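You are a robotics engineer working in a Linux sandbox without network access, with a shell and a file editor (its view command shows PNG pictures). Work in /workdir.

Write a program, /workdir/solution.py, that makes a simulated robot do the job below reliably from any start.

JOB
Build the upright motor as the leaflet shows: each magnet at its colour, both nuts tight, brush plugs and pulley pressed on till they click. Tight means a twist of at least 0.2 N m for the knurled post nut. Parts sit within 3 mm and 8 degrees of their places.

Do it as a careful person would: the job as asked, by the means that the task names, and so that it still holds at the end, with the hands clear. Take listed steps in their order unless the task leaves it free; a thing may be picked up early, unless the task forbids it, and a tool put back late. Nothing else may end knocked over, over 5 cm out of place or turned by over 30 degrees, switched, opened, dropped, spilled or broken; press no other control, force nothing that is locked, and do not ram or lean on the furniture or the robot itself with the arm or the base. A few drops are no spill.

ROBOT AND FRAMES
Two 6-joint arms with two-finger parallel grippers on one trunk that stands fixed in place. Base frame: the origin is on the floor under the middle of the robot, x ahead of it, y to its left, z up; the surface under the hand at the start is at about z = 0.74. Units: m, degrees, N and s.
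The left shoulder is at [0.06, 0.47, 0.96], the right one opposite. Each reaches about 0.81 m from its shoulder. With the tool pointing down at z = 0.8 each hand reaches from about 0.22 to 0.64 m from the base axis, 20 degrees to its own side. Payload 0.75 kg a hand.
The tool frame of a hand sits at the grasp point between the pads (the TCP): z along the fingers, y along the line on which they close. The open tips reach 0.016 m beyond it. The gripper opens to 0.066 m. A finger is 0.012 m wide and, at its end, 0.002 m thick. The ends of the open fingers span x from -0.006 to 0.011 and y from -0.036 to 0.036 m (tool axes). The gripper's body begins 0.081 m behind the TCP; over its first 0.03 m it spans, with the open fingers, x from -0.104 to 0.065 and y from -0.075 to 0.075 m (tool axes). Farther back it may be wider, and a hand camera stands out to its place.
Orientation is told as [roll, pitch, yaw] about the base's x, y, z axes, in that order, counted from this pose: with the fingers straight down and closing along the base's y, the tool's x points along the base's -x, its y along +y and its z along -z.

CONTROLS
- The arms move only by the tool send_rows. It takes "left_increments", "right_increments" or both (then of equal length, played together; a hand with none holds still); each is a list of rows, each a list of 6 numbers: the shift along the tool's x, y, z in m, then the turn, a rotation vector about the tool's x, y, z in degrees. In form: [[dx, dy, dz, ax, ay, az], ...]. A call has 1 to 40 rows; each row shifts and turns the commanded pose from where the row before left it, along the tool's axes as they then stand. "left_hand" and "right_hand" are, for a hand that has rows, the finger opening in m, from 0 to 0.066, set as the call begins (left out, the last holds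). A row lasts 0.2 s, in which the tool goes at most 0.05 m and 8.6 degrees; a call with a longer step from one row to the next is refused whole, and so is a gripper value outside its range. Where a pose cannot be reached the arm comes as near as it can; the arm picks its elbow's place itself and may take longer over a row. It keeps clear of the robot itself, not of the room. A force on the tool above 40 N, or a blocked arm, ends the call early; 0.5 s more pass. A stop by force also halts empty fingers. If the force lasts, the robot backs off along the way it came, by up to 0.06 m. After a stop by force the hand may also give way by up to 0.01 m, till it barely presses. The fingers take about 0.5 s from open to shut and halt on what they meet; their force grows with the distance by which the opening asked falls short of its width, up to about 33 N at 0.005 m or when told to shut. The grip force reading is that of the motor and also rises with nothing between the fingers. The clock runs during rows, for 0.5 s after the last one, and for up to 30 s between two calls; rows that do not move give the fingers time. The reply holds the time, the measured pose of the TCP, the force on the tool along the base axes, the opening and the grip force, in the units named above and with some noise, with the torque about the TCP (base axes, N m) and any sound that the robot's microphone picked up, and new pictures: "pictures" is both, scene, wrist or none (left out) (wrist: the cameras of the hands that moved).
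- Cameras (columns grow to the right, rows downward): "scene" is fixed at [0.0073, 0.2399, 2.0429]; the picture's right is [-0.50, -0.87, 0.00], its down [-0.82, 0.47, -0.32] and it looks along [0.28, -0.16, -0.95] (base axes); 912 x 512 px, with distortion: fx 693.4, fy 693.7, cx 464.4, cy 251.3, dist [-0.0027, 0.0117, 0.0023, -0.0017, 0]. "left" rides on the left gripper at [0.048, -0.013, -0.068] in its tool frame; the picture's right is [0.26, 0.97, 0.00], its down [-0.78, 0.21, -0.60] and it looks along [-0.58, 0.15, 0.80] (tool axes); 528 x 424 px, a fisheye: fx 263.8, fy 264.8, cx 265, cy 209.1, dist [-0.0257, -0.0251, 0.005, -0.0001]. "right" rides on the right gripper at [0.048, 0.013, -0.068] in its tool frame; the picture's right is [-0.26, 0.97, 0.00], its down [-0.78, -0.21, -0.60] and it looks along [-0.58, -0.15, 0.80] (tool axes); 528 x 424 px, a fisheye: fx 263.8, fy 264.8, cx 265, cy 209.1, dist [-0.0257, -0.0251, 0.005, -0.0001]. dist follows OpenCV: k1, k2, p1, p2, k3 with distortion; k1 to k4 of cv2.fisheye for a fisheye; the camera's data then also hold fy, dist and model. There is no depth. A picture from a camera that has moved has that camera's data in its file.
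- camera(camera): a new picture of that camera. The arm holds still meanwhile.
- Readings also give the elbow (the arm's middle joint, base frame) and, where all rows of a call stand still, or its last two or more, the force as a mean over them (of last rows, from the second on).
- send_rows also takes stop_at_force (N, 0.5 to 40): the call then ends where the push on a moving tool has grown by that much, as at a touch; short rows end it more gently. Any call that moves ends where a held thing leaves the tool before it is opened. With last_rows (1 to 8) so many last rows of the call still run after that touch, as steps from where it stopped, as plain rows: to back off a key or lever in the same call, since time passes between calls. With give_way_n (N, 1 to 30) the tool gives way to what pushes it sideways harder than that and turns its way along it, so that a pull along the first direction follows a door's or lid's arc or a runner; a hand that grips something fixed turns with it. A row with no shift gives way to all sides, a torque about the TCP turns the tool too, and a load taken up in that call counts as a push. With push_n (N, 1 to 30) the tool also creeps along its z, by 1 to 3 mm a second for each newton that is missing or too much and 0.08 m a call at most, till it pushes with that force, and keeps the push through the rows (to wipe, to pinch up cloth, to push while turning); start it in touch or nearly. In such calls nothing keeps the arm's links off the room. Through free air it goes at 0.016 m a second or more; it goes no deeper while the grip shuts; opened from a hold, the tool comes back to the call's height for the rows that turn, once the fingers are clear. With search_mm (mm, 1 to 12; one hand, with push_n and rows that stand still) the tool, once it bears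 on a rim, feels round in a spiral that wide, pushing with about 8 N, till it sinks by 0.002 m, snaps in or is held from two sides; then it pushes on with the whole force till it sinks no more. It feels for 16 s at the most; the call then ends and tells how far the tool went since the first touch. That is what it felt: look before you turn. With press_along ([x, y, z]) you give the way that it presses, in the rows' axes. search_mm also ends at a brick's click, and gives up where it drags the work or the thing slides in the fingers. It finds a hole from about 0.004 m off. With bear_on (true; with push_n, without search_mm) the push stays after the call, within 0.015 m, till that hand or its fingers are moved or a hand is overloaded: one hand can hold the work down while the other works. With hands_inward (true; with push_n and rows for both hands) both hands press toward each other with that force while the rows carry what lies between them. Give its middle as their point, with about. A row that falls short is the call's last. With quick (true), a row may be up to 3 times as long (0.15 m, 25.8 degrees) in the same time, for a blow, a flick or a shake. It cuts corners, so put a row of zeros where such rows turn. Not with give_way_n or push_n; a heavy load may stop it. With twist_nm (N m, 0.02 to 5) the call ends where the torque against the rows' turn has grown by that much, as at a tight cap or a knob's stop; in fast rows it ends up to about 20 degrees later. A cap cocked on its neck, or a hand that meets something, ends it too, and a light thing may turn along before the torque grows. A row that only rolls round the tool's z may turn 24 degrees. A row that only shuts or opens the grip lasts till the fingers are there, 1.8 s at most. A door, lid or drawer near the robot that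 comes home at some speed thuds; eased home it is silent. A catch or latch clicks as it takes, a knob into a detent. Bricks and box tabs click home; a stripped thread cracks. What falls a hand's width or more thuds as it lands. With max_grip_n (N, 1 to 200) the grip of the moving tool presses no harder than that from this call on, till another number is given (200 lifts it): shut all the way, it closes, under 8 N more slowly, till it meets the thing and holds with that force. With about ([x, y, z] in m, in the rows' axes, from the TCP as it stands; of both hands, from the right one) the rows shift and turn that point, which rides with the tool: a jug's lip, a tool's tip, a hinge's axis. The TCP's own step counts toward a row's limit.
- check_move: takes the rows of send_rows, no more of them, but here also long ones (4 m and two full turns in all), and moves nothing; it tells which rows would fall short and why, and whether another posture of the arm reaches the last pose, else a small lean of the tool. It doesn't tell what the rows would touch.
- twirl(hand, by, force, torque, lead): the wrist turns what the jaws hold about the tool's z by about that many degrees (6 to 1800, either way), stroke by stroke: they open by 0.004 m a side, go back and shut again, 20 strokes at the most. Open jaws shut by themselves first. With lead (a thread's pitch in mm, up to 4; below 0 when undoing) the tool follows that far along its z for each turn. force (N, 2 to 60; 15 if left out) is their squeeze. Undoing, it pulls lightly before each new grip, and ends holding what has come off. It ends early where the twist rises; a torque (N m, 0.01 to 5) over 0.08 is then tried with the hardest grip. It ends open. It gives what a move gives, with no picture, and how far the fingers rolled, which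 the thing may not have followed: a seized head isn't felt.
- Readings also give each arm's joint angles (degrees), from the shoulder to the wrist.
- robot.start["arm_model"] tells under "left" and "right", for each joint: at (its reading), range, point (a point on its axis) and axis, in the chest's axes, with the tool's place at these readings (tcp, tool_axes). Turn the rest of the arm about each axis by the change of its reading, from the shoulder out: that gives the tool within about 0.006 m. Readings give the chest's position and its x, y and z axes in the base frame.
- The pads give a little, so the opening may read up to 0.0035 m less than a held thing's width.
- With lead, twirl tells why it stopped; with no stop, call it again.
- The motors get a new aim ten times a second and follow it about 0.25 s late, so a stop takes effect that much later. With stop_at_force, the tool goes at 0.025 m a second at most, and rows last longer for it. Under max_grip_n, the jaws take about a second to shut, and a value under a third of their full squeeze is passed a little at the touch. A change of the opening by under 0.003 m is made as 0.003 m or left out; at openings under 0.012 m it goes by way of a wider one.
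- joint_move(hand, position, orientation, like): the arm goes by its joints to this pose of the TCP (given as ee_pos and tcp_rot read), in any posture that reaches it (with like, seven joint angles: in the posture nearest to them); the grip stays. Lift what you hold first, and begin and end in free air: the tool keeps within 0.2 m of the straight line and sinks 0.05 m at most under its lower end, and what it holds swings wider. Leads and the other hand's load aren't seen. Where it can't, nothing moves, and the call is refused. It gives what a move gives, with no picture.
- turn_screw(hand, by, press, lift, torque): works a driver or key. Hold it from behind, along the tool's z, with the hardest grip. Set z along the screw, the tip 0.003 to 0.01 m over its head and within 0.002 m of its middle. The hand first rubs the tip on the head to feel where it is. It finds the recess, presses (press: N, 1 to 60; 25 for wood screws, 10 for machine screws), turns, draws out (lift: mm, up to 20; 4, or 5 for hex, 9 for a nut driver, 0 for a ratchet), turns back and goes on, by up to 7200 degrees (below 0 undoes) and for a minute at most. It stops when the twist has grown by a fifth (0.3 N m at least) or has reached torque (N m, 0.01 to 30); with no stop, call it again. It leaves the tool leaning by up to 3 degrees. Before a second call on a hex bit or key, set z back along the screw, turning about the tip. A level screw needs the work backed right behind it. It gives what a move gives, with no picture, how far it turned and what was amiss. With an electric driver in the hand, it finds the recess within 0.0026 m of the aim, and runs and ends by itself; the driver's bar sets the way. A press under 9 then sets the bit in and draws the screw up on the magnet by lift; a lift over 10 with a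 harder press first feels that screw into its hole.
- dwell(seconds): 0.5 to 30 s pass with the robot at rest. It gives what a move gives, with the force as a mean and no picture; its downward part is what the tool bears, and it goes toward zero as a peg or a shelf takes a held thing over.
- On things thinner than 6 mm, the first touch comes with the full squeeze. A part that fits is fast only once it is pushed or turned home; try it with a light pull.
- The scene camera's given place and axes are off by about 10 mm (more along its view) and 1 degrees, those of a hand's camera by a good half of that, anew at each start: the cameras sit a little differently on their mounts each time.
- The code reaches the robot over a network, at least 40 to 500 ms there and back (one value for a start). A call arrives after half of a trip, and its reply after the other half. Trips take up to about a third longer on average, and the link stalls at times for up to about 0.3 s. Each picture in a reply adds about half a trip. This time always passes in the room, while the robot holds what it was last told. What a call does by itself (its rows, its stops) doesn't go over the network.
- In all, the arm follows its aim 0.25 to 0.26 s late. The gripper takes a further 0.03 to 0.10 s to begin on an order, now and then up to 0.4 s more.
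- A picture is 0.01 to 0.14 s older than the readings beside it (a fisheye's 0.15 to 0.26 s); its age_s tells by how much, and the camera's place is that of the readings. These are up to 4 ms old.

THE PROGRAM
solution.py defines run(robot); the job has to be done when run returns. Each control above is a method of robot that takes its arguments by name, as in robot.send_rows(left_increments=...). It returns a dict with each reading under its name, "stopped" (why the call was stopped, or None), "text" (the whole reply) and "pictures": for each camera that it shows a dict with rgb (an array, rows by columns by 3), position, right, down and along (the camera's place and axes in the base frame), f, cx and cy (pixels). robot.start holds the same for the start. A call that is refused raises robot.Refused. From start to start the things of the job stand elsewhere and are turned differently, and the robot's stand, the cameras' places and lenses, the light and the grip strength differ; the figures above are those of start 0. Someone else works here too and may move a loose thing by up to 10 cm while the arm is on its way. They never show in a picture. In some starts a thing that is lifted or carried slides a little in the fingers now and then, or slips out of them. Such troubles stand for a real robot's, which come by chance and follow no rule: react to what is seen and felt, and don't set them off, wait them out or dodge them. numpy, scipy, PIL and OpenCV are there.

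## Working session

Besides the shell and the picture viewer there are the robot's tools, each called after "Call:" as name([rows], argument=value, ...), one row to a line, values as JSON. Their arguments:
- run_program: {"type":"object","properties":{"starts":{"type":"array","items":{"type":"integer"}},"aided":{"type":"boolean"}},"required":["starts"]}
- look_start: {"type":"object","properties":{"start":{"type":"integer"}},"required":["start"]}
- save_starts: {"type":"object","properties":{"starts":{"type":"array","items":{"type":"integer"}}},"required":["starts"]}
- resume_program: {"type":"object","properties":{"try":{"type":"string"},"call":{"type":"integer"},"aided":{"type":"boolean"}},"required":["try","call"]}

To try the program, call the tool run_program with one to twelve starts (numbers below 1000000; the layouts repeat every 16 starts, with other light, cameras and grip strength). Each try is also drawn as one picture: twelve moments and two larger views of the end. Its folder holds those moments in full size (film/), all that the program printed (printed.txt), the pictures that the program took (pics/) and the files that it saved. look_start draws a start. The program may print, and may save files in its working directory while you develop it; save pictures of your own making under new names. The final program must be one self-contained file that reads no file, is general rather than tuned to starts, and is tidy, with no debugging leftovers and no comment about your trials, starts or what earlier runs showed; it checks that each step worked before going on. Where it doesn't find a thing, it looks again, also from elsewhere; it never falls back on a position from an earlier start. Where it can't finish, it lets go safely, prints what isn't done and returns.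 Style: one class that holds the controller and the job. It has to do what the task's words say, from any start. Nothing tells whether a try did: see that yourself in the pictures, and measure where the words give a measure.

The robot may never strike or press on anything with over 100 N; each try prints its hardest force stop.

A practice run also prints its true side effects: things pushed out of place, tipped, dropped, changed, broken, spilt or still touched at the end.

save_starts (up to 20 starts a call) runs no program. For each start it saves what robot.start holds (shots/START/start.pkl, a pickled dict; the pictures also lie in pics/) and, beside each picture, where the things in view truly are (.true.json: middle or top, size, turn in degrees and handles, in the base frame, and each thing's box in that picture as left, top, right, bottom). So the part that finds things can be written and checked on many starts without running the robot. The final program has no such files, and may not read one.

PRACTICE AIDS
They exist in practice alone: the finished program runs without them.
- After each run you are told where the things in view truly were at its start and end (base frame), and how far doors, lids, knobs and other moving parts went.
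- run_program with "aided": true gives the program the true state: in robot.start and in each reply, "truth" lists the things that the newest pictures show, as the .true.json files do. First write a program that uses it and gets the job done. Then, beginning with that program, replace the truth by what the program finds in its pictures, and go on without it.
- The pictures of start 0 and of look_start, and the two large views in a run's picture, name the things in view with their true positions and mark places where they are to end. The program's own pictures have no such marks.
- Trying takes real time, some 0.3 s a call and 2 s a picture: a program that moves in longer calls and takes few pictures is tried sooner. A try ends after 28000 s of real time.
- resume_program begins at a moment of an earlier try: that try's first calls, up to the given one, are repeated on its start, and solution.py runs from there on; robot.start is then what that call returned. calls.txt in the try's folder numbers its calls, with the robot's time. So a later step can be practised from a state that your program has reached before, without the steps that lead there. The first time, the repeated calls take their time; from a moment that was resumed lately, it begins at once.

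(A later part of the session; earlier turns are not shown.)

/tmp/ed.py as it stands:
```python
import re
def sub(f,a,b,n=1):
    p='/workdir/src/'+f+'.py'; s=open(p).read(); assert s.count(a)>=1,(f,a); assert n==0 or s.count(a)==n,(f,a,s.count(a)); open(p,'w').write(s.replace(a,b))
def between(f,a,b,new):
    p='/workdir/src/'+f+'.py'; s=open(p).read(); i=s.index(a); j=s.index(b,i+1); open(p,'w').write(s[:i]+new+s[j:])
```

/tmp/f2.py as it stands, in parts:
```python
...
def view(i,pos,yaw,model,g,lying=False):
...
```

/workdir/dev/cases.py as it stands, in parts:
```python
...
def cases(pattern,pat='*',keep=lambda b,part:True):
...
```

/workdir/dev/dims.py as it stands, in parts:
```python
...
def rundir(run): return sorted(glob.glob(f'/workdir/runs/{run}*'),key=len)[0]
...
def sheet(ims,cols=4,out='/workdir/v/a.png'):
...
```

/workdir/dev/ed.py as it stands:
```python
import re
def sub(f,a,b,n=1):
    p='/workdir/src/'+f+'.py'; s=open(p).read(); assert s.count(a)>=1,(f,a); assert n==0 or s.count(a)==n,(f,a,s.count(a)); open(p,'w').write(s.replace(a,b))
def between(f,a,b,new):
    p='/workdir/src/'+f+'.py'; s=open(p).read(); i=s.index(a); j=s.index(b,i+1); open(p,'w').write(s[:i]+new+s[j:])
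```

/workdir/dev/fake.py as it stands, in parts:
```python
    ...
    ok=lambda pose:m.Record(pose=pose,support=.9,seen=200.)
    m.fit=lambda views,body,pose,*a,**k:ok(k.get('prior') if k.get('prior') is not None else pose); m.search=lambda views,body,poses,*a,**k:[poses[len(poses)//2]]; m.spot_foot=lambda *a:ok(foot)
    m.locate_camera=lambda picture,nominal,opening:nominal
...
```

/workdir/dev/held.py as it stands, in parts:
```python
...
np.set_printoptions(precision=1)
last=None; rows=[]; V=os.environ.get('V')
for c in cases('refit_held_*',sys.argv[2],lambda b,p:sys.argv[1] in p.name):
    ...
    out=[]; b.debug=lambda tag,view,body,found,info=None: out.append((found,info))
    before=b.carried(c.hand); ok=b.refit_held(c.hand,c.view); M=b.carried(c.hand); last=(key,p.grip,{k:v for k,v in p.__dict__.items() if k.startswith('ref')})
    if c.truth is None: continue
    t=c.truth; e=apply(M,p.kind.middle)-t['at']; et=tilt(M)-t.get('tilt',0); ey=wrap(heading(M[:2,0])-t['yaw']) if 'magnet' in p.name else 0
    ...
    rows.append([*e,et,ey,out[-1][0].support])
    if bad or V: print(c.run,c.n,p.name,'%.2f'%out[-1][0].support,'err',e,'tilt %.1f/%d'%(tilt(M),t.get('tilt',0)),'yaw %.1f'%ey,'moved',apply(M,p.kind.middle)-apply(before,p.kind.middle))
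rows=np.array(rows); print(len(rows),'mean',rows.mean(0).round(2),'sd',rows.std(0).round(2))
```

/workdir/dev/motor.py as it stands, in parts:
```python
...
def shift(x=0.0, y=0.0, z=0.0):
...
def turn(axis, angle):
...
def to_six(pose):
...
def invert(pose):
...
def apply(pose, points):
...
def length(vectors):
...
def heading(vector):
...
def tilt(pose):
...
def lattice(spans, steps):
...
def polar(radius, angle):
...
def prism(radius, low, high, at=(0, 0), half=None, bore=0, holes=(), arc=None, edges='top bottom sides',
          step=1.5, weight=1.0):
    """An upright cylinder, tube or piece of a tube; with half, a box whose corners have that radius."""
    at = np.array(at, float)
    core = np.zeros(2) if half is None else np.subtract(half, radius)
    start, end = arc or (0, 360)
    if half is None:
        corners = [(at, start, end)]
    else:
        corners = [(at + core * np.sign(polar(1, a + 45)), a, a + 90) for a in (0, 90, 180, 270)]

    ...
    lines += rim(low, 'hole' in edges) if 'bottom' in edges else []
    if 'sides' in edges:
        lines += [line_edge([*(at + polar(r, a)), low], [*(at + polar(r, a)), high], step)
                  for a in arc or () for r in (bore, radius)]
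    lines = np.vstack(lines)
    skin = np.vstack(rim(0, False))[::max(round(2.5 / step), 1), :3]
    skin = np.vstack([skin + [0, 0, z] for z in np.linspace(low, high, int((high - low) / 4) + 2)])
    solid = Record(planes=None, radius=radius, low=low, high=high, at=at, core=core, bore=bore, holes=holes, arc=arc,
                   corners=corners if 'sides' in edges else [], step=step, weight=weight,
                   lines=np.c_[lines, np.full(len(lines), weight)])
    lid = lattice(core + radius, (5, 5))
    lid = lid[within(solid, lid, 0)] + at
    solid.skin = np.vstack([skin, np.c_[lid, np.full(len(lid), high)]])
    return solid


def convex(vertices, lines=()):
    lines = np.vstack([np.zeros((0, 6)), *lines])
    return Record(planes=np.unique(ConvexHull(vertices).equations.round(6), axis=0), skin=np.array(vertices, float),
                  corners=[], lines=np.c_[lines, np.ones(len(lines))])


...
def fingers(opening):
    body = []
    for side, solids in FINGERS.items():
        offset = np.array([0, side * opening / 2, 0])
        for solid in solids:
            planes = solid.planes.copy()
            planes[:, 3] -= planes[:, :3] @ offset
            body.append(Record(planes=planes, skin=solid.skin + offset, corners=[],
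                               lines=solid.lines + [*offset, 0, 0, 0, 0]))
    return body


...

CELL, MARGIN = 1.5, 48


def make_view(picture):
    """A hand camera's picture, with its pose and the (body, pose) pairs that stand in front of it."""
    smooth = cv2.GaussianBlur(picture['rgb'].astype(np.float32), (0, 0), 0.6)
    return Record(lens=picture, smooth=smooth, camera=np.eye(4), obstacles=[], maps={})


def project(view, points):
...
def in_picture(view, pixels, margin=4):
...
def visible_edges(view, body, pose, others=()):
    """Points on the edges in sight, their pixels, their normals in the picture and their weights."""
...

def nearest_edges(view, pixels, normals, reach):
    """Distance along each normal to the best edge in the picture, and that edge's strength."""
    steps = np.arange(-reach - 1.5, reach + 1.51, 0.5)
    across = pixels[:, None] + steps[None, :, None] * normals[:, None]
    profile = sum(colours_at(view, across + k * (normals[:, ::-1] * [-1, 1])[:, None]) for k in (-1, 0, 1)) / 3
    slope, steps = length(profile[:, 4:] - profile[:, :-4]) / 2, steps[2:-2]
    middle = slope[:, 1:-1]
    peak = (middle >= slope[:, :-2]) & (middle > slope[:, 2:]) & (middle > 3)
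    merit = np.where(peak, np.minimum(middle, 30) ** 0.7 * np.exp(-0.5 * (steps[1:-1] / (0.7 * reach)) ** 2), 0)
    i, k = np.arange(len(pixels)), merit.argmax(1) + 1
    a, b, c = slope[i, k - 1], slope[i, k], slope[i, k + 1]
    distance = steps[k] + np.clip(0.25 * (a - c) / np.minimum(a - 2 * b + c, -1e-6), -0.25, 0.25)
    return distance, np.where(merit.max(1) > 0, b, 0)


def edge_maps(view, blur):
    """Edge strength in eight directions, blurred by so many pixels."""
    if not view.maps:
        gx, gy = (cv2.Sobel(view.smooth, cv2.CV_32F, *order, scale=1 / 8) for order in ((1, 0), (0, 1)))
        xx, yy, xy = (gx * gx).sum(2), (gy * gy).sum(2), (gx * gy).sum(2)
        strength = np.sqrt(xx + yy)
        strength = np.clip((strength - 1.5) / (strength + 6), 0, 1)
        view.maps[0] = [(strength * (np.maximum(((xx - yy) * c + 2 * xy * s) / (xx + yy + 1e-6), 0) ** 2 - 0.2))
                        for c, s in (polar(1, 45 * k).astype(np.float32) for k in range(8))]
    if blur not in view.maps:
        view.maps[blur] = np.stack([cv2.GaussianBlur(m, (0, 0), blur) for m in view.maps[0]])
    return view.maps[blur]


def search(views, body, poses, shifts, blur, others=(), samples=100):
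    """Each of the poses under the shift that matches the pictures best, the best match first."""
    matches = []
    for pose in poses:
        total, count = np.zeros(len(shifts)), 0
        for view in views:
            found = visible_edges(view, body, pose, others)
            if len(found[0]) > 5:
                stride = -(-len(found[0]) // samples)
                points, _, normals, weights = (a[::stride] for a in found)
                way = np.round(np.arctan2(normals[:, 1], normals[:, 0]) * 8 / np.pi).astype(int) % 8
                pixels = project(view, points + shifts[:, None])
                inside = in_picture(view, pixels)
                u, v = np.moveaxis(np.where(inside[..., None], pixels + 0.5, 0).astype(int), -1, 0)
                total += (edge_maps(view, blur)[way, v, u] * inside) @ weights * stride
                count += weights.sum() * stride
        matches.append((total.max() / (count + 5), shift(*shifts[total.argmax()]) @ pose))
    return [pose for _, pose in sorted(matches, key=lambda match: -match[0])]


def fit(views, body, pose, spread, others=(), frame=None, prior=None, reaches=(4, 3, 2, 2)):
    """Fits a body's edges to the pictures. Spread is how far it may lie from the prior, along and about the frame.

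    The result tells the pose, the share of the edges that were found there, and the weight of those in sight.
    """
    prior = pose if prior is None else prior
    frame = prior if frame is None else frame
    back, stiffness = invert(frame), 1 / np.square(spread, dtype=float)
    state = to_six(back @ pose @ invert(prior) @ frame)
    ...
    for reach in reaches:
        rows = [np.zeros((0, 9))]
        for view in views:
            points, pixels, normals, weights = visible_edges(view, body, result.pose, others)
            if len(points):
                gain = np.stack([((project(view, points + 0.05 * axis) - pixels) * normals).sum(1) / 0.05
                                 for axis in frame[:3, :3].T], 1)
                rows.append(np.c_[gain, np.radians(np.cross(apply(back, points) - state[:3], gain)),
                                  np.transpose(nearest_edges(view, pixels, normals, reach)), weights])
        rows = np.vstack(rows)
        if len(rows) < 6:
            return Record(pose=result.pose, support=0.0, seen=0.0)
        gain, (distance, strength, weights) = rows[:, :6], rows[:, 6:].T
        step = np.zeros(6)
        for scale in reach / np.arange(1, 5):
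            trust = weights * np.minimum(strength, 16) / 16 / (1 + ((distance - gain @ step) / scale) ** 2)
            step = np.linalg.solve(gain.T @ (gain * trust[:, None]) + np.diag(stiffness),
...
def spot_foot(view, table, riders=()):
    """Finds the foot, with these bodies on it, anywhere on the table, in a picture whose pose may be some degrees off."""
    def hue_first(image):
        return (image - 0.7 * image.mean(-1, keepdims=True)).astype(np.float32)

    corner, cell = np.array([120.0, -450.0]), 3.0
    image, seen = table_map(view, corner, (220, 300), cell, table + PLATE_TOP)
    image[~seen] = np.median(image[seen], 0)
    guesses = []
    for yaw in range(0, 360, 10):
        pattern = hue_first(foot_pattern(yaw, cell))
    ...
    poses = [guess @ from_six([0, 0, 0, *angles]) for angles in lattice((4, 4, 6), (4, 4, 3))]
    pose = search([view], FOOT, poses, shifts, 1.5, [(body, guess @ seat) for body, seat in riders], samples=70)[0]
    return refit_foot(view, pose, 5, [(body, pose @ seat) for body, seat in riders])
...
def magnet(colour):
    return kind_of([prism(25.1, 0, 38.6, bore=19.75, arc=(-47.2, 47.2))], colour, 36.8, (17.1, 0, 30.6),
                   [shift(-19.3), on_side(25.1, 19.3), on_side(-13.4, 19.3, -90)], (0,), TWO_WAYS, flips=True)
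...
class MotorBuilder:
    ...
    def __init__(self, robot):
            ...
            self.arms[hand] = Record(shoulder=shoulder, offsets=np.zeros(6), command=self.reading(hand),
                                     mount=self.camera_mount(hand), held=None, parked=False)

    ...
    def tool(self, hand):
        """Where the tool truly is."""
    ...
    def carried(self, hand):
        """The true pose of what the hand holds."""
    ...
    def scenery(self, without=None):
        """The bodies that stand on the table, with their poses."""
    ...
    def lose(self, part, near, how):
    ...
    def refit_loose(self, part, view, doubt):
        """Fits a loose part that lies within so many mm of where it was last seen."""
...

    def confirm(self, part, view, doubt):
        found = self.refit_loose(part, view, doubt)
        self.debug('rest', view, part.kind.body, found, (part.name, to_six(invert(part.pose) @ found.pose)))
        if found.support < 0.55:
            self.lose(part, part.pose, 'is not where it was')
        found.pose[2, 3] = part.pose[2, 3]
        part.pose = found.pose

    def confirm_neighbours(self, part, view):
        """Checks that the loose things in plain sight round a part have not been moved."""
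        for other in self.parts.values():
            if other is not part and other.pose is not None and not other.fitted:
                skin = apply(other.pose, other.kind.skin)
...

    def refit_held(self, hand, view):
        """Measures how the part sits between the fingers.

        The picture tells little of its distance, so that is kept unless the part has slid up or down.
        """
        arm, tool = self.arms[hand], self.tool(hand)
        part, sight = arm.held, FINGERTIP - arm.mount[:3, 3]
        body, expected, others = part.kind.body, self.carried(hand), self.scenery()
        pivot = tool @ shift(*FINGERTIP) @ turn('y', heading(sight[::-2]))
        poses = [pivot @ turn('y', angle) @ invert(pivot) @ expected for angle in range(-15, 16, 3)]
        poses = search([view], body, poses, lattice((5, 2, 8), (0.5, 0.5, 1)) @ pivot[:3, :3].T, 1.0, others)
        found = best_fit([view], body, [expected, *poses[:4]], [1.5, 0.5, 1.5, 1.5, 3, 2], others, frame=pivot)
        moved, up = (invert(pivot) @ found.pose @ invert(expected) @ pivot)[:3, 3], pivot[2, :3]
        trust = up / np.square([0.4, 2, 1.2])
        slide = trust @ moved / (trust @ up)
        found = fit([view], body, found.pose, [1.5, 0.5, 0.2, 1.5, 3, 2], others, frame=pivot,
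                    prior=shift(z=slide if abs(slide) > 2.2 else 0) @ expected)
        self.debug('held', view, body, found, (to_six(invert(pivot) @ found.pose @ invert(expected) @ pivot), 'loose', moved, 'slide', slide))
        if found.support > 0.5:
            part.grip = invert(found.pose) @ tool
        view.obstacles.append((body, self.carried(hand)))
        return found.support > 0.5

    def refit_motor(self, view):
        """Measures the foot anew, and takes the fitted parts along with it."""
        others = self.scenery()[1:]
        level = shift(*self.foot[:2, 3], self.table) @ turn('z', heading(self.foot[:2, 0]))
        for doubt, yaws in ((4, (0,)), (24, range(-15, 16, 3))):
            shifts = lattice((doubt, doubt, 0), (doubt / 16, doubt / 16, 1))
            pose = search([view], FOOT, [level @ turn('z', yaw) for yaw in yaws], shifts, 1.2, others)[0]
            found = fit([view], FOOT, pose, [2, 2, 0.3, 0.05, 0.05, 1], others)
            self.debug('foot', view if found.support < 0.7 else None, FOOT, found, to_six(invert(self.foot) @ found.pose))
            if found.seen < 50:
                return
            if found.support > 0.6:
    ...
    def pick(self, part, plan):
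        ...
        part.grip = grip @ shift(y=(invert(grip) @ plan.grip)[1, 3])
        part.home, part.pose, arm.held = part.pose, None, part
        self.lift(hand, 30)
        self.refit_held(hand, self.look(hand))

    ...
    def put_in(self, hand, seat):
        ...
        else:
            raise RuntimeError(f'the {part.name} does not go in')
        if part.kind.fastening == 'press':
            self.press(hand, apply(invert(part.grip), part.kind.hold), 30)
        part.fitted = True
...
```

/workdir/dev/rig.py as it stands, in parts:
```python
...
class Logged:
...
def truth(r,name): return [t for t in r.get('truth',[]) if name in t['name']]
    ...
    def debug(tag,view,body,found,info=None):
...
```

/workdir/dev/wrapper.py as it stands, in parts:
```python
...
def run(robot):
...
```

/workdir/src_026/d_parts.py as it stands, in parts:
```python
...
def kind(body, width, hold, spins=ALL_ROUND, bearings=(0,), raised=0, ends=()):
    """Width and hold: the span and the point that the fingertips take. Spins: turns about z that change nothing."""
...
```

```bash
cd /workdir && cat > /tmp/e3.py <<'EOF'
from ed import *
sub('b_shapes',"step=1.5, weight=1.0):\n    \"\"\"An upright cylinder, tube or piece of a tube; with half, a box whose corners have that radius.\"\"\"","step=1.5, weight=1.0, vivid=False):\n    \"\"\"An upright cylinder, tube or piece of a tube; with half, a box whose corners have that radius.\n\n    A vivid one is made out by its hue rather than by light and shade.\n    \"\"\"")
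sub('b_shapes',"step=step, weight=weight,\n","step=step, weight=weight, vivid=vivid,\n")
sub('b_shapes',"corners=[], lines=np.c_[lines, np.ones(len(lines))])","corners=[], vivid=False, lines=np.c_[lines, np.ones(len(lines))])")
sub('b_shapes',"skin=solid.skin + offset, corners=[],","skin=solid.skin + offset, corners=[], vivid=False,")
sub('c_vision',"def nearest_edges(view, pixels, normals, reach):","def hue_first(colours):\n    return (colours - GREY * colours.mean(-1, keepdims=True)).astype(np.float32)\n\n\ndef nearest_edges(view, pixels, normals, reach, vivid=False):")
sub('c_vision',"CELL, MARGIN = 1.5, 48","CELL, MARGIN = 1.5, 48\nGREY = float(__import__('os').environ.get('GREY', 0.8))")
sub('c_vision',"    slope, steps = length(profile","    profile = hue_first(profile) if vivid else profile\n    slope, steps = length(profile")
between('c_vision',"def edge_maps","def search",'''def edge_maps(view, blur, vivid):
    """Edge strength in eight directions, blurred by so many pixels."""
    if view.maps[0] != (blur, vivid):
        image = hue_first(view.smooth) if vivid else view.smooth
        gx, gy = (cv2.Sobel(image, cv2.CV_32F, *order, scale=1 / 8) for order in ((1, 0), (0, 1)))
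        xx, yy, xy = (gx * gx).sum(2), (gy * gy).sum(2), (gx * gy).sum(2)
        strength = np.sqrt(xx + yy)
        strength = np.clip((strength - 1.5) / (strength + 6), 0, 1)
        maps = [(strength * (np.maximum(((xx - yy) * c + 2 * xy * s) / (xx + yy + 1e-6), 0) ** 2 - 0.2))
                for c, s in (polar(1, 45 * k).astype(np.float32) for k in range(8))]
        view.maps = (blur, vivid), np.stack([cv2.GaussianBlur(m, (0, 0), blur) for m in maps])
    return view.maps[1]


''')
between('c_vision',"def edge_maps","def search",'''def edge_maps(view, blur, vivid):
    """Edge strength in eight directions, blurred by so many pixels."""
    image = hue_first(view.smooth) if vivid else view.smooth
    gx, gy = (cv2.Sobel(image, cv2.CV_32F, *order, scale=1 / 8) for order in ((1, 0), (0, 1)))
    xx, yy, xy = (gx * gx).sum(2), (gy * gy).sum(2), (gx * gy).sum(2)
    strength = np.sqrt(xx + yy)
    strength = np.clip((strength - 1.5) / (strength + 6), 0, 1)
    maps = [(strength * (np.maximum(((xx - yy) * c + 2 * xy * s) / (xx + yy + 1e-6), 0) ** 2 - 0.2))
            for c, s in (polar(1, 45 * k).astype(np.float32) for k in range(8))]
    return np.stack([cv2.GaussianBlur(m, (0, 0), blur) for m in maps])


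''')
between('c_vision',"def search","def fit(",'''def search(view, body, poses, shifts, blur, others=(), samples=100):
    """Each of the poses under the shift that matches the picture best, the best match first."""
    maps, matches = edge_maps(view, blur, body[0].vivid), []
    for pose in poses:
        found, scores = visible_edges(view, body, pose, others), np.zeros(len(shifts))
        if len(found[0]) > 5:
            stride = -(-len(found[0]) // samples)
            points, _, normals, weights = (a[::stride] for a in found)
            way = np.round(np.arctan2(normals[:, 1], normals[:, 0]) * 8 / np.pi).astype(int) % 8
            pixels = project(view, points + shifts[:, None])
            inside = in_picture(view, pixels)
            u, v = np.moveaxis(np.where(inside[..., None], pixels + 0.5, 0).astype(int), -1, 0)
            scores = (maps[way, v, u] * inside) @ weights / (weights.sum() + 5 / stride)
        matches.append((scores.max(), shift(*shifts[scores.argmax()]) @ pose))
    return [pose for _, pose in sorted(matches, key=lambda match: -match[0])]


''')
sub('c_vision','search([view],','search(view,',0); sub('f_seeing','search([view],','search(view,',0)
sub('c_vision',", obstacles=[], maps={})",", obstacles=[])")
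sub('c_vision',"nearest_edges(view, pixels, normals, reach))","nearest_edges(view, pixels, normals, reach, body[0].vivid))")
sub('c_vision',"""    def hue_first(image):
        return (image - 0.7 * image.mean(-1, keepdims=True)).astype(np.float32)

""","")
sub('d_parts',"arc=(-47.2, 47.2))], colour,","arc=(-47.2, 47.2), vivid=True)], colour,")
EOF
./py /tmp/e3.py; ./build; sed -i 's/m.search=lambda views/m.search=lambda view/' dev/fake.py; (GREY=0.8 ./py dev/held.py magnet '*' > /tmp/o1 2>&1 & GREY=1 ./py dev/held.py magnet '*' > /tmp/o2 2>&1; wait); cat /tmp/o1 /tmp/o2
```

```text
028_start0 117 red magnet 0.83 err [ 0.  -0.8  3.2] tilt 4.5/5 yaw -2.6 moved [ 0.1 -0.4  3.3]
028_start0 120 red magnet 0.86 err [0.5 0.2 3. ] tilt 10.0/10 yaw -1.3 moved [-0.1 -0.   0. ]
028_start0 123 red magnet 0.76 err [ 0.5 -4.9  3.1] tilt 15.3/2 yaw -1.1 moved [-0.1 -4.7  0.4]
028_start0 128 red magnet 0.79 err [ 0.8 -4.1  3.4] tilt 16.7/5 yaw -1.5 moved [ 0.3  0.  -0. ]
028_start0 130 red magnet 0.78 err [ 0.3 -4.5  3.3] tilt 17.7/5 yaw -0.1 moved [-0.5 -0.2  0.1]
028_start19 116 blue magnet 0.35 err [-0.1 -0.9 -0.6] tilt 1.2/2 yaw -0.2 moved [0. 0. 0.]
030_start1 104 blue magnet 0.79 err [-1.5 -0.9 -0.7] tilt 5.6/2 yaw 0.5 moved [-0.8  0.8  0.2]
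030_start1 107 blue magnet 0.77 err [-0.3 -1.4 -0.1] tilt 4.5/0 yaw 0.9 moved [-0.2 -0.1  0.1]
030_start1 113 blue magnet 0.77 err [ 0.4 -3.7 -0. ] tilt 2.9/5 yaw -0.6 moved [ 0.5 -1.9  0.1]
030_start1 119 blue magnet 0.70 err [-0.4 -3.7  2.7] tilt 7.0/9 yaw -3.2 moved [-1.   1.5  2.3]
030_start8 104 red magnet 0.79 err [0.7 1.3 3.3] tilt 6.7/6 yaw -2.5 moved [ 0.3 -0.9  2.5]
70 mean [ 0.1 -0.5  0.2  0.4 -0.2  0.8] sd [0.5 1.2 1.2 2.8 0.8 0.1]
028_start0 117 red magnet 0.76 err [-0.4 -1.8 -0.1] tilt 3.7/5 yaw -1.1 moved [-0.2 -1.5  0.1]
028_start0 128 red magnet 0.79 err [-0.7 -2.9  3.3] tilt 13.5/5 yaw -1.5 moved [-0.7 -2.8  3.6]
028_start0 130 red magnet 0.83 err [-1.2 -3.3  3.2] tilt 14.3/5 yaw -0.5 moved [-0.6 -0.2  0.1]
028_start19 116 blue magnet 0.29 err [-0.1 -0.8 -0.6] tilt 1.0/2 yaw -0.3 moved [0. 0. 0.]
030_start1 104 blue magnet 0.78 err [-1.5 -0.9 -0.7] tilt 5.5/2 yaw 0.7 moved [-0.8  0.8  0.2]
030_start1 107 blue magnet 0.82 err [-0.2 -1.3 -0.1] tilt 4.1/0 yaw 1.1 moved [-0.1 -0.   0.1]
030_start1 113 blue magnet 0.79 err [-0.3 -1.8 -0. ] tilt 4.1/5 yaw 0.6 moved [-0.3 -0.   0.1]
030_start1 119 blue magnet 0.70 err [ 0.1 -3.4  0.5] tilt 7.7/9 yaw -0.7 moved [ 0.2 -0.1 -0. ]
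030_start10 115 blue magnet 0.76 err [0.5 4.2 3.7] tilt 14.7/0 yaw 2.7 moved [0.3 4.4 3.1]
030_start10 119 blue magnet 0.90 err [-0.4  4.6  0.1] tilt 15.2/0 yaw 1.0 moved [-0.7  0.9 -2.9]
70 mean [ 0.  -0.3  0.   0.5 -0.   0.8] sd [0.6 1.1 0.9 3.  0.7 0.1]
```

```bash
cd /workdir && cat >> dev/held.py <<'EOF'
if ims: sheet(ims)
EOF
sed -i 's/^last=None; rows=\[\];/last=None; rows=[]; ims=[]; SHOW=os.environ.get("SHOW","").split();/' dev/held.py
sed -i 's/^    if c.truth is None: continue/    if f"{c.run[9:]}:{c.n}" in SHOW: c.view.obstacles.pop(); ims.append(overlay(c.view,p.kind.body,M))\n    if c.truth is None: continue/' dev/held.py
SHOW="0:117 0:123 0:128 1:104 1:107 1:113 10:115 10:119" GREY=1 ./py dev/held.py magnet '028_start0,030_start1' >/dev/null
```

```text
(no output)
```

View /workdir/v/a.png

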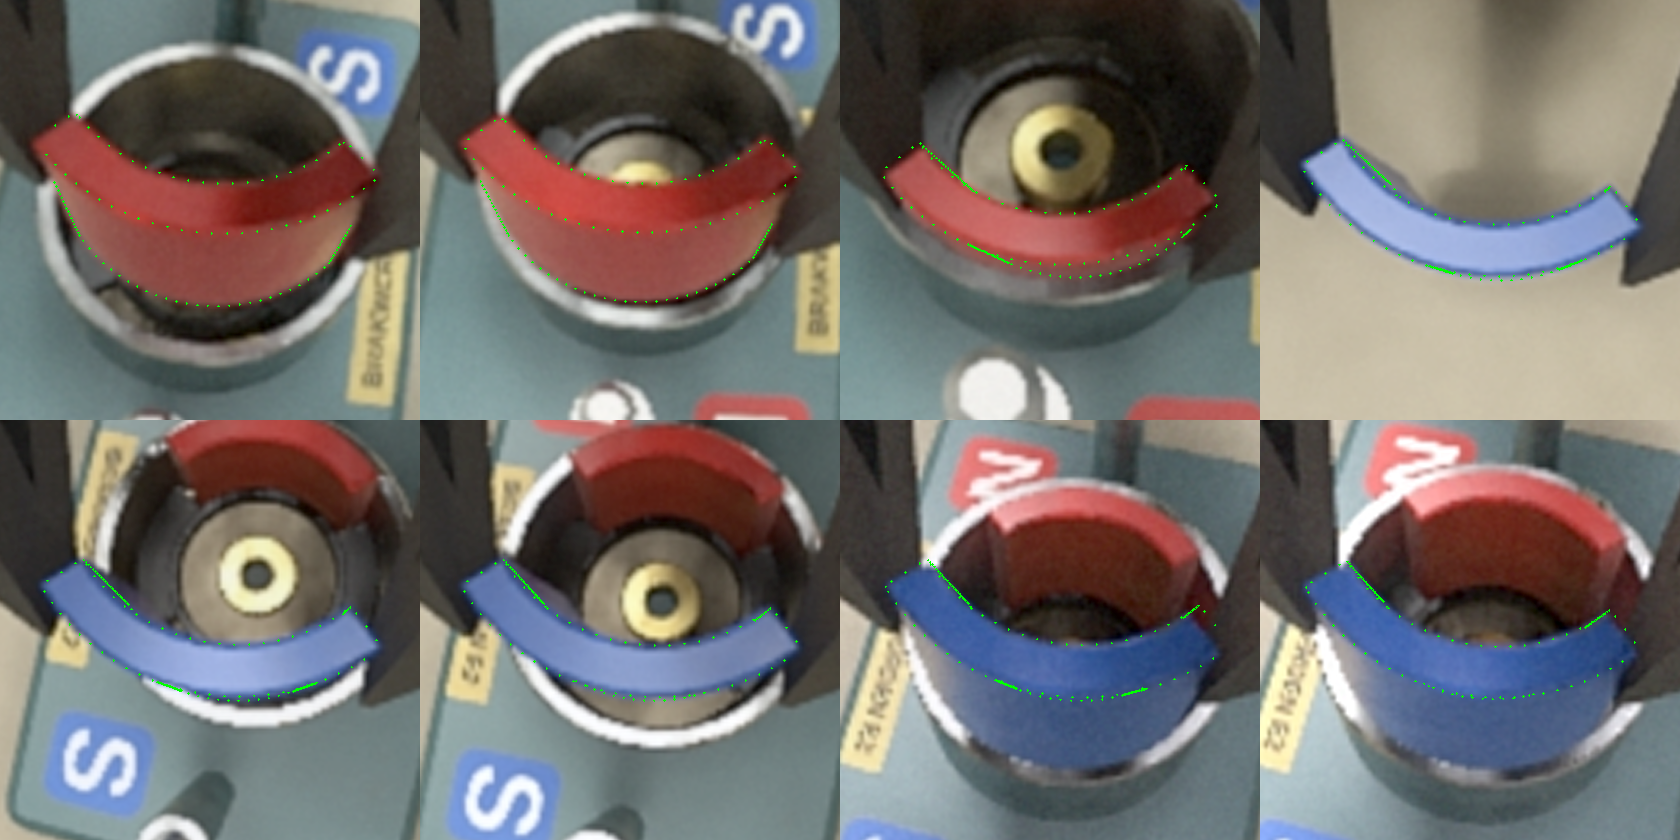

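```bash
cd /workdir && cat > /tmp/t.py <<'EOF'
from cases import *
np.set_printoptions(precision=1)
last=None; line=''
for c in cases('refit_held_*'):
    p,b=c.part,c.b; key=(c.run,p.name,p.home.tobytes())
    if not(last and last[0]==key):
        if line: print(line)
        last=(key,p.grip); k=0; line=f'{c.run[2:3]}_{c.run[9:]}:{c.n} {p.name[:9]} L{tilt(b.tool(c.hand)@POINTING_DOWN):.0f}'
    p.grip=last[1]; M=b.carried(c.hand); k+=1
    if c.truth is None or k>3: continue
    e=c.truth['at']-apply(M,p.kind.middle); T=b.tool(c.hand); fw=T[:3,0]*[1,1,0]; fw/=length(fw)
    line+=f" | {e@fw:.1f} {e@T[:3,1]:.1f} {e[2]:.1f} t{tilt(M):.0f}/{c.truth.get('tilt',0)}"
print(line)
EOF
./py /tmp/t.py
```

```text
8_0:56 ring L2 | 1.3 0.7 -0.3 t2/1 | 2.4 0.3 -0.4 t0/1 | 1.5 0.4 0.4 t0/1
8_0:76 red magne L2 | 0.2 0.8 0.4 t2/2 | 1.2 0.4 -0.6 t1/1 | 0.9 0.2 0.1 t1/0
8_1:56 ring L24 | 1.3 0.2 0.2 t1/1 | 1.3 -0.9 -1.5 t1/1 | 1.5 -0.7 -1.4 t1/1
8_1:79 red magne L22 | 0.2 0.5 1.2 t2/2 | 0.2 0.5 0.4 t0/1 | -0.4 0.8 0.1 t0/1
8_13:54 ring L3 | -0.2 0.8 0.2 t2/1 | 0.2 0.0 -0.0 t1/1 | -0.0 1.3 -0.1 t0/1
8_13:78 red magne L2 | -0.8 0.8 0.2 t2/2 | -0.2 -0.5 0.1 t2/2 | -0.1 -0.5 0.2 t1/2
8_19:55 ring L3 | 1.3 0.4 0.6 t2/1 | 1.6 -0.1 -0.2 t0/1 | 1.6 -0.4 0.7 t0/1
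8_19:79 red magne L31 | -0.0 -0.4 0.8 t2/2 | 0.7 0.0 -0.6 t2/2 | 1.0 0.2 0.2 t1/2
8_19:105 blue magn L8 | 0.8 0.5 0.9 t2/2 | 1.0 -0.0 -0.0 t1/1 | 1.3 -0.8 -0.3 t1/1
8_19:130 armature L8 | -0.7 -0.1 0.8 t2/2 | -0.3 -0.3 -6.0 t0/0 | -0.3 -0.2 -5.6 t0/0
8_19:158 collar L9 | 1.2 0.1 -0.3 t2/2 | 1.3 -0.4 -0.1 t2/2 | 0.7 0.2 -0.2 t5/5
8_19:182 bridge L10 | 1.0 -0.1 1.6 t2/2 | -0.1 0.1 0.2 t1/1 | -0.1 -0.4 0.6 t1/1
8_19:210 left nut L19 | 1.3 0.6 0.1 t1/2 | 0.6 0.2 0.5 t1/1 | 1.1 -0.4 1.1 t1/1
8_19:529 right nut L24 | 0.9 0.4 0.6 t2/2 | 0.6 -0.6 0.2 t0/0 | 0.2 0.0 0.1 t1/1
8_19:700 left plug L20 | -0.3 -0.4 -0.1 t91/91 | 0.7 0.8 0.0 t89/89
8_19:718 left plug L41 | 0.4 0.1 1.1 t90/90 | 1.3 0.5 -1.2 t2/2 | 0.6 0.2 -1.0 t3/3
8_19:771 right plu L9 | 0.7 0.1 -0.1 t91/91 | 0.5 -0.2 -0.0 t93/93
8_19:793 right plu L50 | 3.2 -0.6 0.8 t89/89 | -2.8 -0.1 1.4 t1/0 | -2.0 -0.2 1.4 t4/3
8_19:835 pulley L34 | 1.0 0.2 0.0 t2/2 | 0.1 0.1 0.9 t1/1 | 0.8 0.4 0.6 t0/0
0_1:56 ring L18 | 0.3 0.4 0.3 t2/1 | 0.3 -0.7 -2.6 t0/1 | -0.0 -0.6 -2.4 t0/1
0_1:77 red magne L22 | 0.2 0.5 0.8 t2/2 | -1.2 0.1 0.1 t0/0 | -0.4 0.2 0.7 t1/1
0_1:104 blue magn L31 | -1.2 1.2 0.9 t2/2 | -0.8 0.7 0.3 t0/0 | -1.3 0.9 0.2 t5/5
0_1:141 armature L32 | 0.1 -0.5 -0.0 t2/2 | 0.8 -0.2 -0.7 t0/0 | 0.3 -0.7 -0.5 t1/0
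0_1:230 armature L39 | 1.0 -1.2 -0.0 t91/91 | 0.8 -0.1 1.0 t92/91
0_1:249 armature L50 | 1.7 -0.4 -0.3 t90/90 | -1.4 0.2 -0.3 t0/1 | -1.4 0.9 -0.4 t1/1
0_1:338 armature L50 | 2.2 -0.1 -0.7 t90/90 | -1.5 1.0 0.2 t1/0 | -1.7 1.4 0.3 t0/0
0_1:435 armature L50 | 1.7 -1.0 0.2 t90/90 | -1.6 1.0 0.3 t1/1 | -1.9 0.7 0.1 t1/0
0_1:529 armature L50 | 2.0 -0.7 -0.1 t90/90
0_10:56 ring L18 | 0.1 0.1 0.8 t2/1 | 0.6 -0.1 0.2 t1/1 | 0.5 0.7 0.4 t0/1
0_10:80 red magne L5 | 1.0 0.7 0.7 t2/2 | 1.1 -1.2 -0.0 t1/1 | 1.2 -0.6 -0.1 t1/1
0_10:110 blue magn L11 | -0.2 0.3 0.5 t2/2 | -0.2 0.3 -0.5 t0/0 | -0.7 0.2 0.1 t1/0
0_10:139 armature L13 | -0.8 -1.2 0.5 t2/2 | 0.2 0.5 0.3 t1/0 | 0.2 0.2 0.4 t1/0
0_10:184 collar L8 | 1.1 0.1 0.1 t2/2 | 1.1 0.4 0.2 t1/1 | 0.5 -0.4 0.3 t2/2
0_10:212 bridge L9 | -0.8 0.2 -0.7 t1/1 | 0.6 -0.9 -0.8 t1/1 | 0.3 -0.2 -0.4 t1/1
0_10:240 left nut L19 | 1.5 0.2 1.5 t2/3 | 0.6 0.2 1.8 t1/0 | 0.5 0.1 2.2 t1/1
0_10:326 right nut L3 | -0.3 -0.5 1.2 t1/2 | 0.6 -0.4 0.8 t1/1 | 0.7 0.1 1.1 t1/1
0_10:407 left plug L21 | 0.4 0.1 0.4 t92/92 | 0.6 0.4 -0.2 t91/90
0_10:425 left plug L45 | 1.1 -0.2 0.1 t90/91 | 0.2 -0.3 0.7 t0/0 | -0.1 -0.7 0.9 t4/4
0_10:455 right plu L9 | -0.3 -0.2 0.2 t91/91 | 0.5 -0.3 -0.1 t89/89
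0_10:494 right plu L2 | -0.5 -0.4 1.1 t90/89 | -0.3 -0.4 0.7 t89/89
0_12:56 ring L19 | 1.6 0.3 1.1 t2/1 | 1.7 -0.5 1.4 t0/1 | 2.1 -0.3 1.5 t0/1
0_12:78 red magne L22 | -0.4 0.9 0.4 t2/2 | 0.1 0.8 -0.0 t0/0 | 0.3 0.2 -0.3 t1/1
0_12:110 blue magn L4 | 0.9 -0.5 1.2 t2/2 | 0.5 -0.4 0.8 t0/0 | 0.7 0.2 0.8 t1/1
0_12:169 armature L24 | -0.3 0.0 0.2 t2/1 | 0.5 0.2 0.2 t1/0 | 0.7 -0.7 0.4 t0/0
0_12:199 collar L10 | 0.5 0.1 0.3 t1/1 | 0.5 -0.0 0.7 t5/5 | 0.1 -1.1 0.0 t1/1
0_5:66 ring L3 | 1.8 0.0 1.3 t2/1 | 1.8 0.5 1.2 t1/1 | 1.8 -0.4 1.1 t0/1
0_5:88 red magne L2 | 1.0 0.0 0.4 t2/1 | 1.1 -0.6 -0.5 t1/0 | 1.4 0.1 -0.0 t0/0
0_5:113 blue magn L6 | 1.7 0.2 0.6 t1/1 | 0.5 -0.4 -0.9 t0/0 | 1.0 0.3 -0.9 t0/0
0_5:142 armature L3 | -0.1 -0.0 1.3 t2/2 | 0.4 -0.1 -0.2 t0/0 | -0.2 -0.8 -0.0 t1/0
0_5:169 collar L23 | 4.8 -0.4 -0.0 t2/2 | 3.7 -0.7 1.8 t1/1 | 3.3 -0.7 1.4 t2/1
0_5:196 bridge L10 | -0.8 -0.2 0.2 t1/0 | -0.3 0.2 -0.9 t1/1 | 0.1 -0.2 -0.5 t0/1
0_5:227 left nut L8 | 1.7 -0.2 0.5 t2/1 | 0.9 -0.6 2.6 t1/1 | 0.9 -0.0 2.1 t2/2
0_5:306 right nut L18 | 0.5 0.4 0.3 t2/2 | 0.6 -0.1 0.1 t1/1 | -0.1 -0.1 0.2 t1/1
0_5:432 left plug L8 | 0.7 -0.4 1.0 t91/92 | 0.1 0.1 0.5 t92/92
0_5:450 left plug L46 | 2.1 0.1 0.6 t90/90 | -1.4 1.2 1.1 t2/2 | -1.6 0.9 0.3 t4/4
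0_5:482 right plu L50 | 3.3 -0.8 0.7 t90/90 | -2.0 1.0 1.7 t0/1 | -1.8 1.1 1.2 t3/3
0_5:542 pulley L31 | 0.3 -0.3 0.0 t1/0 | -0.4 0.8 -0.8 t2/2 | 0.3 0.2 -1.0 t4/4
0_8:56 ring L14 | 0.1 -0.5 0.4 t2/2 | 0.2 -0.2 0.2 t1/1 | 0.5 0.0 0.4 t1/1
0_8:78 red magne L8 | -0.7 0.9 0.3 t2/2 | 0.1 0.0 -0.6 t2/2 | -0.3 0.4 -0.7 t2/2
```

```bash
cd /workdir && cat > /tmp/e4.py <<'EOF'
from ed import *
between('f_seeing',"    def confirm(self","    def confirm_neighbours",'''    def confirm(self, part, view, doubt):
        """Measures a loose part anew. Seen from low down, a small shift is rather put down to the table's height."""
        found = self.refit_loose(part, view, doubt)
        self.debug('rest', view, part.kind.body, found, (part.name, to_six(invert(part.pose) @ found.pose)))
        if found.support < 0.55:
            self.lose(part, part.pose, 'is not where it was')
        before, now = (apply(pose, part.kind.middle) for pose in (part.pose, found.pose))
        sight = now - view.camera[:3, 3]
        trust = sight / np.square([doubt / 4, doubt / 4, 0.7])
        part.pose = shift(*sight * (trust @ (before - now)) / (trust @ sight)) @ found.pose

''')
between('f_seeing',"    def refit_held","    def refit_motor",'''    def refit_held(self, hand, view):
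        """Measures how the part sits between the fingers, in which it only turns when it has struck something.

        The picture tells little of its distance, so that is kept unless the part has slid up or down.
        """
        arm, tool = self.arms[hand], self.tool(hand)
        part, expected, others = arm.held, self.carried(hand), self.scenery()
        body, pivot = part.kind.body, tool @ shift(*FINGERTIP) @ turn('y', heading(SIGHT[::-2]))
        angles, play = (range(-18, 19, 3), 2) if part.struck else ((0,), 0.05)

        def change(found):
            return to_six(invert(pivot) @ found.pose @ invert(expected) @ pivot)

        def merit(found):
            return found.seen * (found.support - 0.3 - length(change(found) * [1, 2, 1, 0.5, 0.5, 0.5]) / 90)

        poses = [pivot @ turn('y', angle) @ invert(pivot) @ expected for angle in angles]
        poses = search(view, body, poses, lattice((5, 2, 8), (0.5, 0.5, 1)) @ pivot[:3, :3].T, 1.0, others)
        found = max((fit([view], body, pose, [1.5, 0.5, 1.5, play + 0.3, play, play + 0.5], others, frame=pivot)
                     for pose in (expected, *poses[:5])), key=merit)
        moved, up = change(found)[:3] - [0, 0, part.illusion], pivot[2, :3]
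        trust = up / np.square([0.4, 2, 1.2])
        slide = trust @ moved / (trust @ up)
        slide *= slide < -2.2 or part.struck and slide > 2.2
        found = fit([view], body, found.pose, [1.5, 0.5, 0.1, play + 0.3, play, play + 0.5], others, frame=pivot,
                    prior=shift(z=slide) @ expected)
        self.debug('held', view, body, found, (change(found), 'loose', moved, 'slide', slide))
        if found.support > 0.5:
            part.grip = invert(found.pose) @ tool
            part.illusion = np.clip(part.illusion + 0.5 * (moved[2] - slide * up[2]), -2, 2)
        view.obstacles.append((body, self.carried(hand)))
        return found.support > 0.5

''')
sub('g_handling',"        part.home, part.pose, arm.held = part.pose, None, part\n","        part.home, part.pose, arm.held = part.pose, None, part\n        part.struck, part.illusion = False, 0.0\n")
sub('g_handling',"                break\n        else:\n            raise RuntimeError(f'the {part.name} does not go in')","                break\n            part.struck = True\n        else:\n            raise RuntimeError(f'the {part.name} does not go in')")
sub('e_control',"                                     mount=self","                                     mount=self")
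EOF
./py /tmp/e4.py; ./build; ./py - <<'EOF'
s=open('dev/held.py').read()
s=s.replace("    out=[];","""    if not(last and last[0]==key): p.illusion=0.; first=c.n
    dbg=[l.split() for l in open(rundir(c.run)+'/debug.txt')]
    p.struck=any(l[1]=='peck' and first<int(l[0])<c.n for l in dbg if len(l)>1 and l[0].isdigit())
    out=[];""").replace("k.startswith('ref')","k=='illusion'").replace("print(c.run,c.n,p.name,","print(c.run,c.n,p.name,'S'*p.struck,")
s=s.replace("last=(key,p.grip,","last=(key,p.grip,")
open('dev/held.py','w').write(s)
EOF
(GREY=0.7 ./py dev/held.py magnet '*' > /tmp/o1 2>&1 & GREY=0.9 ./py dev/held.py magnet '*' > /tmp/o2 2>&1; wait); cat /tmp/o1 /tmp/o2
```

```text
028_start0 117 red magnet S 0.83 err [-0.3 -1.1  2.2] tilt 4.3/5 yaw -1.1 moved [-0.3 -0.6  2.4]
028_start0 128 red magnet S 0.74 err [-0.1 -2.5  4.3] tilt 13.0/5 yaw -2.8 moved [-0.2 -2.9  2.4]
028_start0 130 red magnet S 0.77 err [-0.2 -3.   4.1] tilt 14.2/5 yaw -3.0 moved [-0.  -0.3  0.1]
030_start1 119 blue magnet  0.58 err [-0.5 -2.8  0.4] tilt 8.3/9 yaw -7.4 moved [-1.6 -0.2 -0. ]
030_start8 104 red magnet S 0.79 err [0.6 1.2 3.1] tilt 6.6/6 yaw -2.3 moved [ 0.3 -1.   2.4]
70 mean [ 0.1 -0.3  0.1  0.1 -0.4  0.8] sd [0.5 0.8 1.1 1.5 1.1 0.1]
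028_start0 117 red magnet S 0.82 err [-0.3 -1.1  2. ] tilt 4.2/5 yaw -1.4 moved [-0.2 -0.7  2.3]
028_start0 128 red magnet S 0.77 err [-0.1 -2.5  4.2] tilt 12.9/5 yaw -2.7 moved [-0.1 -2.9  2.5]
028_start0 130 red magnet S 0.79 err [-0.6 -3.5  4.2] tilt 15.5/5 yaw -0.1 moved [-0.6 -0.7  0.2]
028_start19 116 blue magnet S 0.31 err [-0.1 -0.9 -0.6] tilt 1.4/2 yaw -0.1 moved [0. 0. 0.]
030_start1 119 blue magnet  0.52 err [-0.4 -2.8  0.4] tilt 8.3/9 yaw -7.2 moved [-1.5 -0.2 -0. ]
70 mean [ 0.1 -0.4  0.1  0.1 -0.2  0.8] sd [0.5 0.8 1.  1.6 1.1 0.1]
```

```bash
cd /workdir && sed -i "s/^GREY = .*$//; s/colours - GREY \*/colours - 0.75 */" src/c_vision.py && ./py - <<'EOF'
import re
p='/workdir/src/c_vision.py'; s=open(p).read(); s=s.replace("CELL, MARGIN = 1.5, 48\n\n\n\n","CELL, MARGIN = 1.5, 48\n\n\n"); open(p,'w').write(s)
EOF
./build; (for k in ring armature collar; do ./py dev/held.py $k '*'; done > /tmp/o1 2>&1 & for k in bridge nut plug pulley; do ./py dev/held.py $k '*'; done > /tmp/o2 2>&1; wait); cat /tmp/o1 /tmp/o2 | cut -c1-120
```

```text
028_start0 59 ring  0.88 err [ 1.  -1.9  0.3] tilt 0.4/1 yaw 0.0 moved [-0.  0. -0.]
028_start0 64 ring S 0.83 err [ 1.3 -1.7 -0.2] tilt 0.6/0 yaw 0.0 moved [-0.  0. -0.]
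028_start13 54 ring  0.47 err [-0.4 -0.7 -0.2] tilt 1.9/1 yaw 0.0 moved [0. 0. 0.]
030_start12 56 ring  0.57 err [ 0.7 -1.8 -0.7] tilt 2.0/1 yaw 0.0 moved [ 0.1 -0.2  0.4]
030_start12 60 ring  0.61 err [ 1.3 -1.3 -0.8] tilt 0.4/1 yaw 0.0 moved [-0.   0.1  0.1]
030_start12 63 ring  0.69 err [ 1.4 -1.6 -0.7] tilt 0.2/1 yaw 0.0 moved [0.1 0.2 0.2]
030_start5 66 ring  0.62 err [ 1.2 -1.6 -0.9] tilt 1.9/1 yaw 0.0 moved [ 0.3 -0.   0.4]
030_start5 70 ring  0.71 err [ 0.6 -1.7 -0.6] tilt 0.5/1 yaw 0.0 moved [-0.2  0.2  0.2]
31 mean [ 0.7 -0.8 -0.2 -0.1  0.   0.8] sd [0.6 0.6 0.5 0.7 0.  0.1]
030_start1 230 armature  0.62 err [1.7 0.8 0.9] tilt 91.3/91 yaw 0.0 moved [0.3 0.1 0.9]
030_start1 249 armature  0.75 err [-0.5 -1.9  1.7] tilt 90.2/90 yaw 0.0 moved [-0.  -0.3  1.4]
030_start1 317 armature S 0.74 err [ 0.3 -1.7  2.2] tilt 82.5/83 yaw 0.0 moved [-0.2 -0.4 -0.5]
030_start1 338 armature  0.73 err [-0.9 -2.2  2. ] tilt 90.3/90 yaw 0.0 moved [ 0.1 -0.3  1.3]
030_start1 415 armature S 0.73 err [-1.1 -2.3  1.6] tilt 85.0/85 yaw 0.0 moved [-0.1 -0.  -0. ]
030_start1 435 armature  0.74 err [-0.  -2.2  1.1] tilt 90.1/90 yaw 0.0 moved [-0.1 -0.2  1.3]
030_start1 509 armature S 0.68 err [-0.2 -2.1  1.9] tilt 84.0/84 yaw 0.0 moved [-0.1 -0.1 -0. ]
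030_start1 529 armature  0.77 err [-0.3 -2.5  1.9] tilt 90.3/90 yaw 0.0 moved [ 0.  -0.4  1.7]
58 mean [ 0.4 -0.5  0.4  0.1  0.   0.8] sd [0.5 0.8 0.8 0.6 0.  0.1]
030_start5 169 collar  0.79 err [ 2.9 -3.7  0. ] tilt 1.8/2 yaw 0.0 moved [ 0.3  0.2 -0. ]
030_start5 174 collar  0.86 err [ 3.8  0.4 -1.8] tilt 0.6/1 yaw 0.0 moved [ 0.   0.3 -0.1]
030_start5 177 collar  0.78 err [ 3.4  0.6 -1.5] tilt 1.5/1 yaw 0.0 moved [-0.   0.1 -0. ]
14 mean [ 1.1 -0.5 -0.3 -0.1  0.   0.8] sd [1.3 1.1 0.6 0.3 0.  0.1]
10 mean [ 0.1 -0.2  0.1 -0.1 -0.1  0.9] sd [0.5 0.5 0.6 0.5 0.2 0.1]
030_start10 240 left nut  0.91 err [ 1.3 -2.5 -0.1] tilt 2.1/3 yaw 0.0 moved [ 0.7 -1.   1.3]
030_start5 227 left nut  0.79 err [ 1.9 -2.   0.3] tilt 1.8/1 yaw 0.0 moved [ 0.9 -0.7  0.8]
030_start5 231 left nut  0.70 err [ 2.  -0.5 -1.9] tilt 1.2/1 yaw 0.0 moved [-0.1  0.1 -0. ]
030_start5 234 left nut  0.71 err [ 1.6 -0.9 -1.3] tilt 2.2/2 yaw 0.0 moved [-0.  0.  0.]
20 mean [ 0.8 -0.6 -0.3 -0.1  0.   0.8] sd [0.6 0.9 0.6 0.4 0.  0. ]
028_start19 756 left plug S 0.57 err [0.8 2.6 0.9] tilt 4.2/1 yaw 0.0 moved [-0.1  0.2  0.4]
028_start19 793 right plug  0.79 err [ 0.3 -3.6  0.8] tilt 89.3/89 yaw 0.0 moved [ 0.1 -0.3  1.5]
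028_start19 798 right plug  0.67 err [-1.1 -2.5 -5.6] tilt 1.2/0 yaw 0.0 moved [-0.8 -1.3 -3.9]
028_start19 800 right plug  0.63 err [-1.3 -1.8 -5.7] tilt 3.6/3 yaw 0.0 moved [-0.   0.1 -0. ]
028_start19 803 right plug S 0.83 err [-0.7 -2.8 -5.5] tilt 3.2/3 yaw 0.0 moved [-0.   0.1  0. ]
030_start5 450 left plug  0.71 err [-1.7  1.2 -0.8] tilt 90.3/90 yaw 0.0 moved [ 0.2  0.4 -0.2]
030_start5 455 left plug  0.62 err [-1.6  2.5 -0.8] tilt 1.5/2 yaw 0.0 moved [-0.1  0.7  0.2]
030_start5 460 left plug  0.64 err [-1.7  3.3 -2.1] tilt 4.2/4 yaw 0.0 moved [-0.5  0.6 -2.2]
030_start5 482 right plug  0.85 err [ 3.5 -0.1 -0.1] tilt 89.6/90 yaw 0.0 moved [ 0.1 -0.4  0.7]
030_start5 486 right plug  0.63 err [-1.5  1.1 -1.9] tilt 0.4/1 yaw 0.0 moved [-0.3 -0.3 -0.1]
030_start5 490 right plug  0.69 err [-2.1  2.6 -3.7] tilt 3.2/3 yaw 0.0 moved [-0.5  1.7 -2.3]
030_start5 497 right plug S 0.72 err [-1.8  2.3 -3.8] tilt 2.0/3 yaw 0.0 moved [ 0.1 -0.5 -0.1]
030_start5 500 right plug S 0.73 err [-2.3  2.2 -3.8] tilt 1.7/4 yaw 0.0 moved [ 0.2 -0.2 -0. ]
35 mean [-0.3  0.5 -0.9 -0.   0.   0.7] sd [1.1 1.5 2.  0.9 0.  0.1]
9 mean [-0.1 -0.6  0.4 -0.1  0.   0.7] sd [0.4 0.8 0.4 0.4 0.  0.1]
```

```bash
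cd /workdir && SHOW="5:169 5:174 5:227 5:231 5:66 5:70 5:450 5:455 5:460 5:482 5:486 5:490" ./py dev/held.py '' 030_start5 >/dev/null; dev/g 030_start5 160 182 | cut -c1-130
```

```text
160 rest sup 0.92 n 104 collar [2.62 0.36 0.14 0. -0. 0.]
163 rest sup 0.82 n 107 collar [1.14 -0.06 -0.01 -0. 0. 0.]
166 unsettled [-2.43 0.04 -0.86 -0.09 -0.32 -0.08]
166 at grasp [-2.34 0.02 -0.88 -0.09 -0.32 -0.08]
167 shut 12.9 33.0
169 held sup 0.67 n 76 [-0.25 0.38 -0.04 0.21 0.62 -0.17] loose [-0.11 -0.11 -4.04] slide 0.54
174 held sup 0.82 n 78 [0.18 0.3 -0.07 0.24 -2.7 -0.4] loose [0.16 0.01 -1.74] slide -0.03
174 foot sup 0.84 n 260 [0.04 0.45 -0.31 0. -0.02 0.2]
174 host sup 0.77 n 294 armature [-0. -0.13 -0.11 0.17 0.16 -0.]
177 held sup 0.86 n 77 [0.03 -0.05 -0.05 -0.42 -0.55 0.8] loose [0.05 -0.5 -2.38] slide 0.18
177 foot sup 0.87 n 293 [0.07 0.05 0.15 -0. 0.01 0.]
177 host sup 0.81 n 283 armature [0.04 -0.17 -0.12 0.15 0.13 -0.]
178 dry [0.22 0.65 6.09]
179 peck 113.02 [0. 0.] [-0.38 -0.15 -5.22] [0.9, -0.5, 2.4] 12.9
180 lower 103.02 [-0.21 0.08 -0.72] [1.1, -1.9, 1.7]
181 dry [-0.33 0.52 1.88]
182 peck 100.02 [0. 0.] [0.15 -0.05 -4.51] [0.6, -0.3, 3.0] 12.9
```

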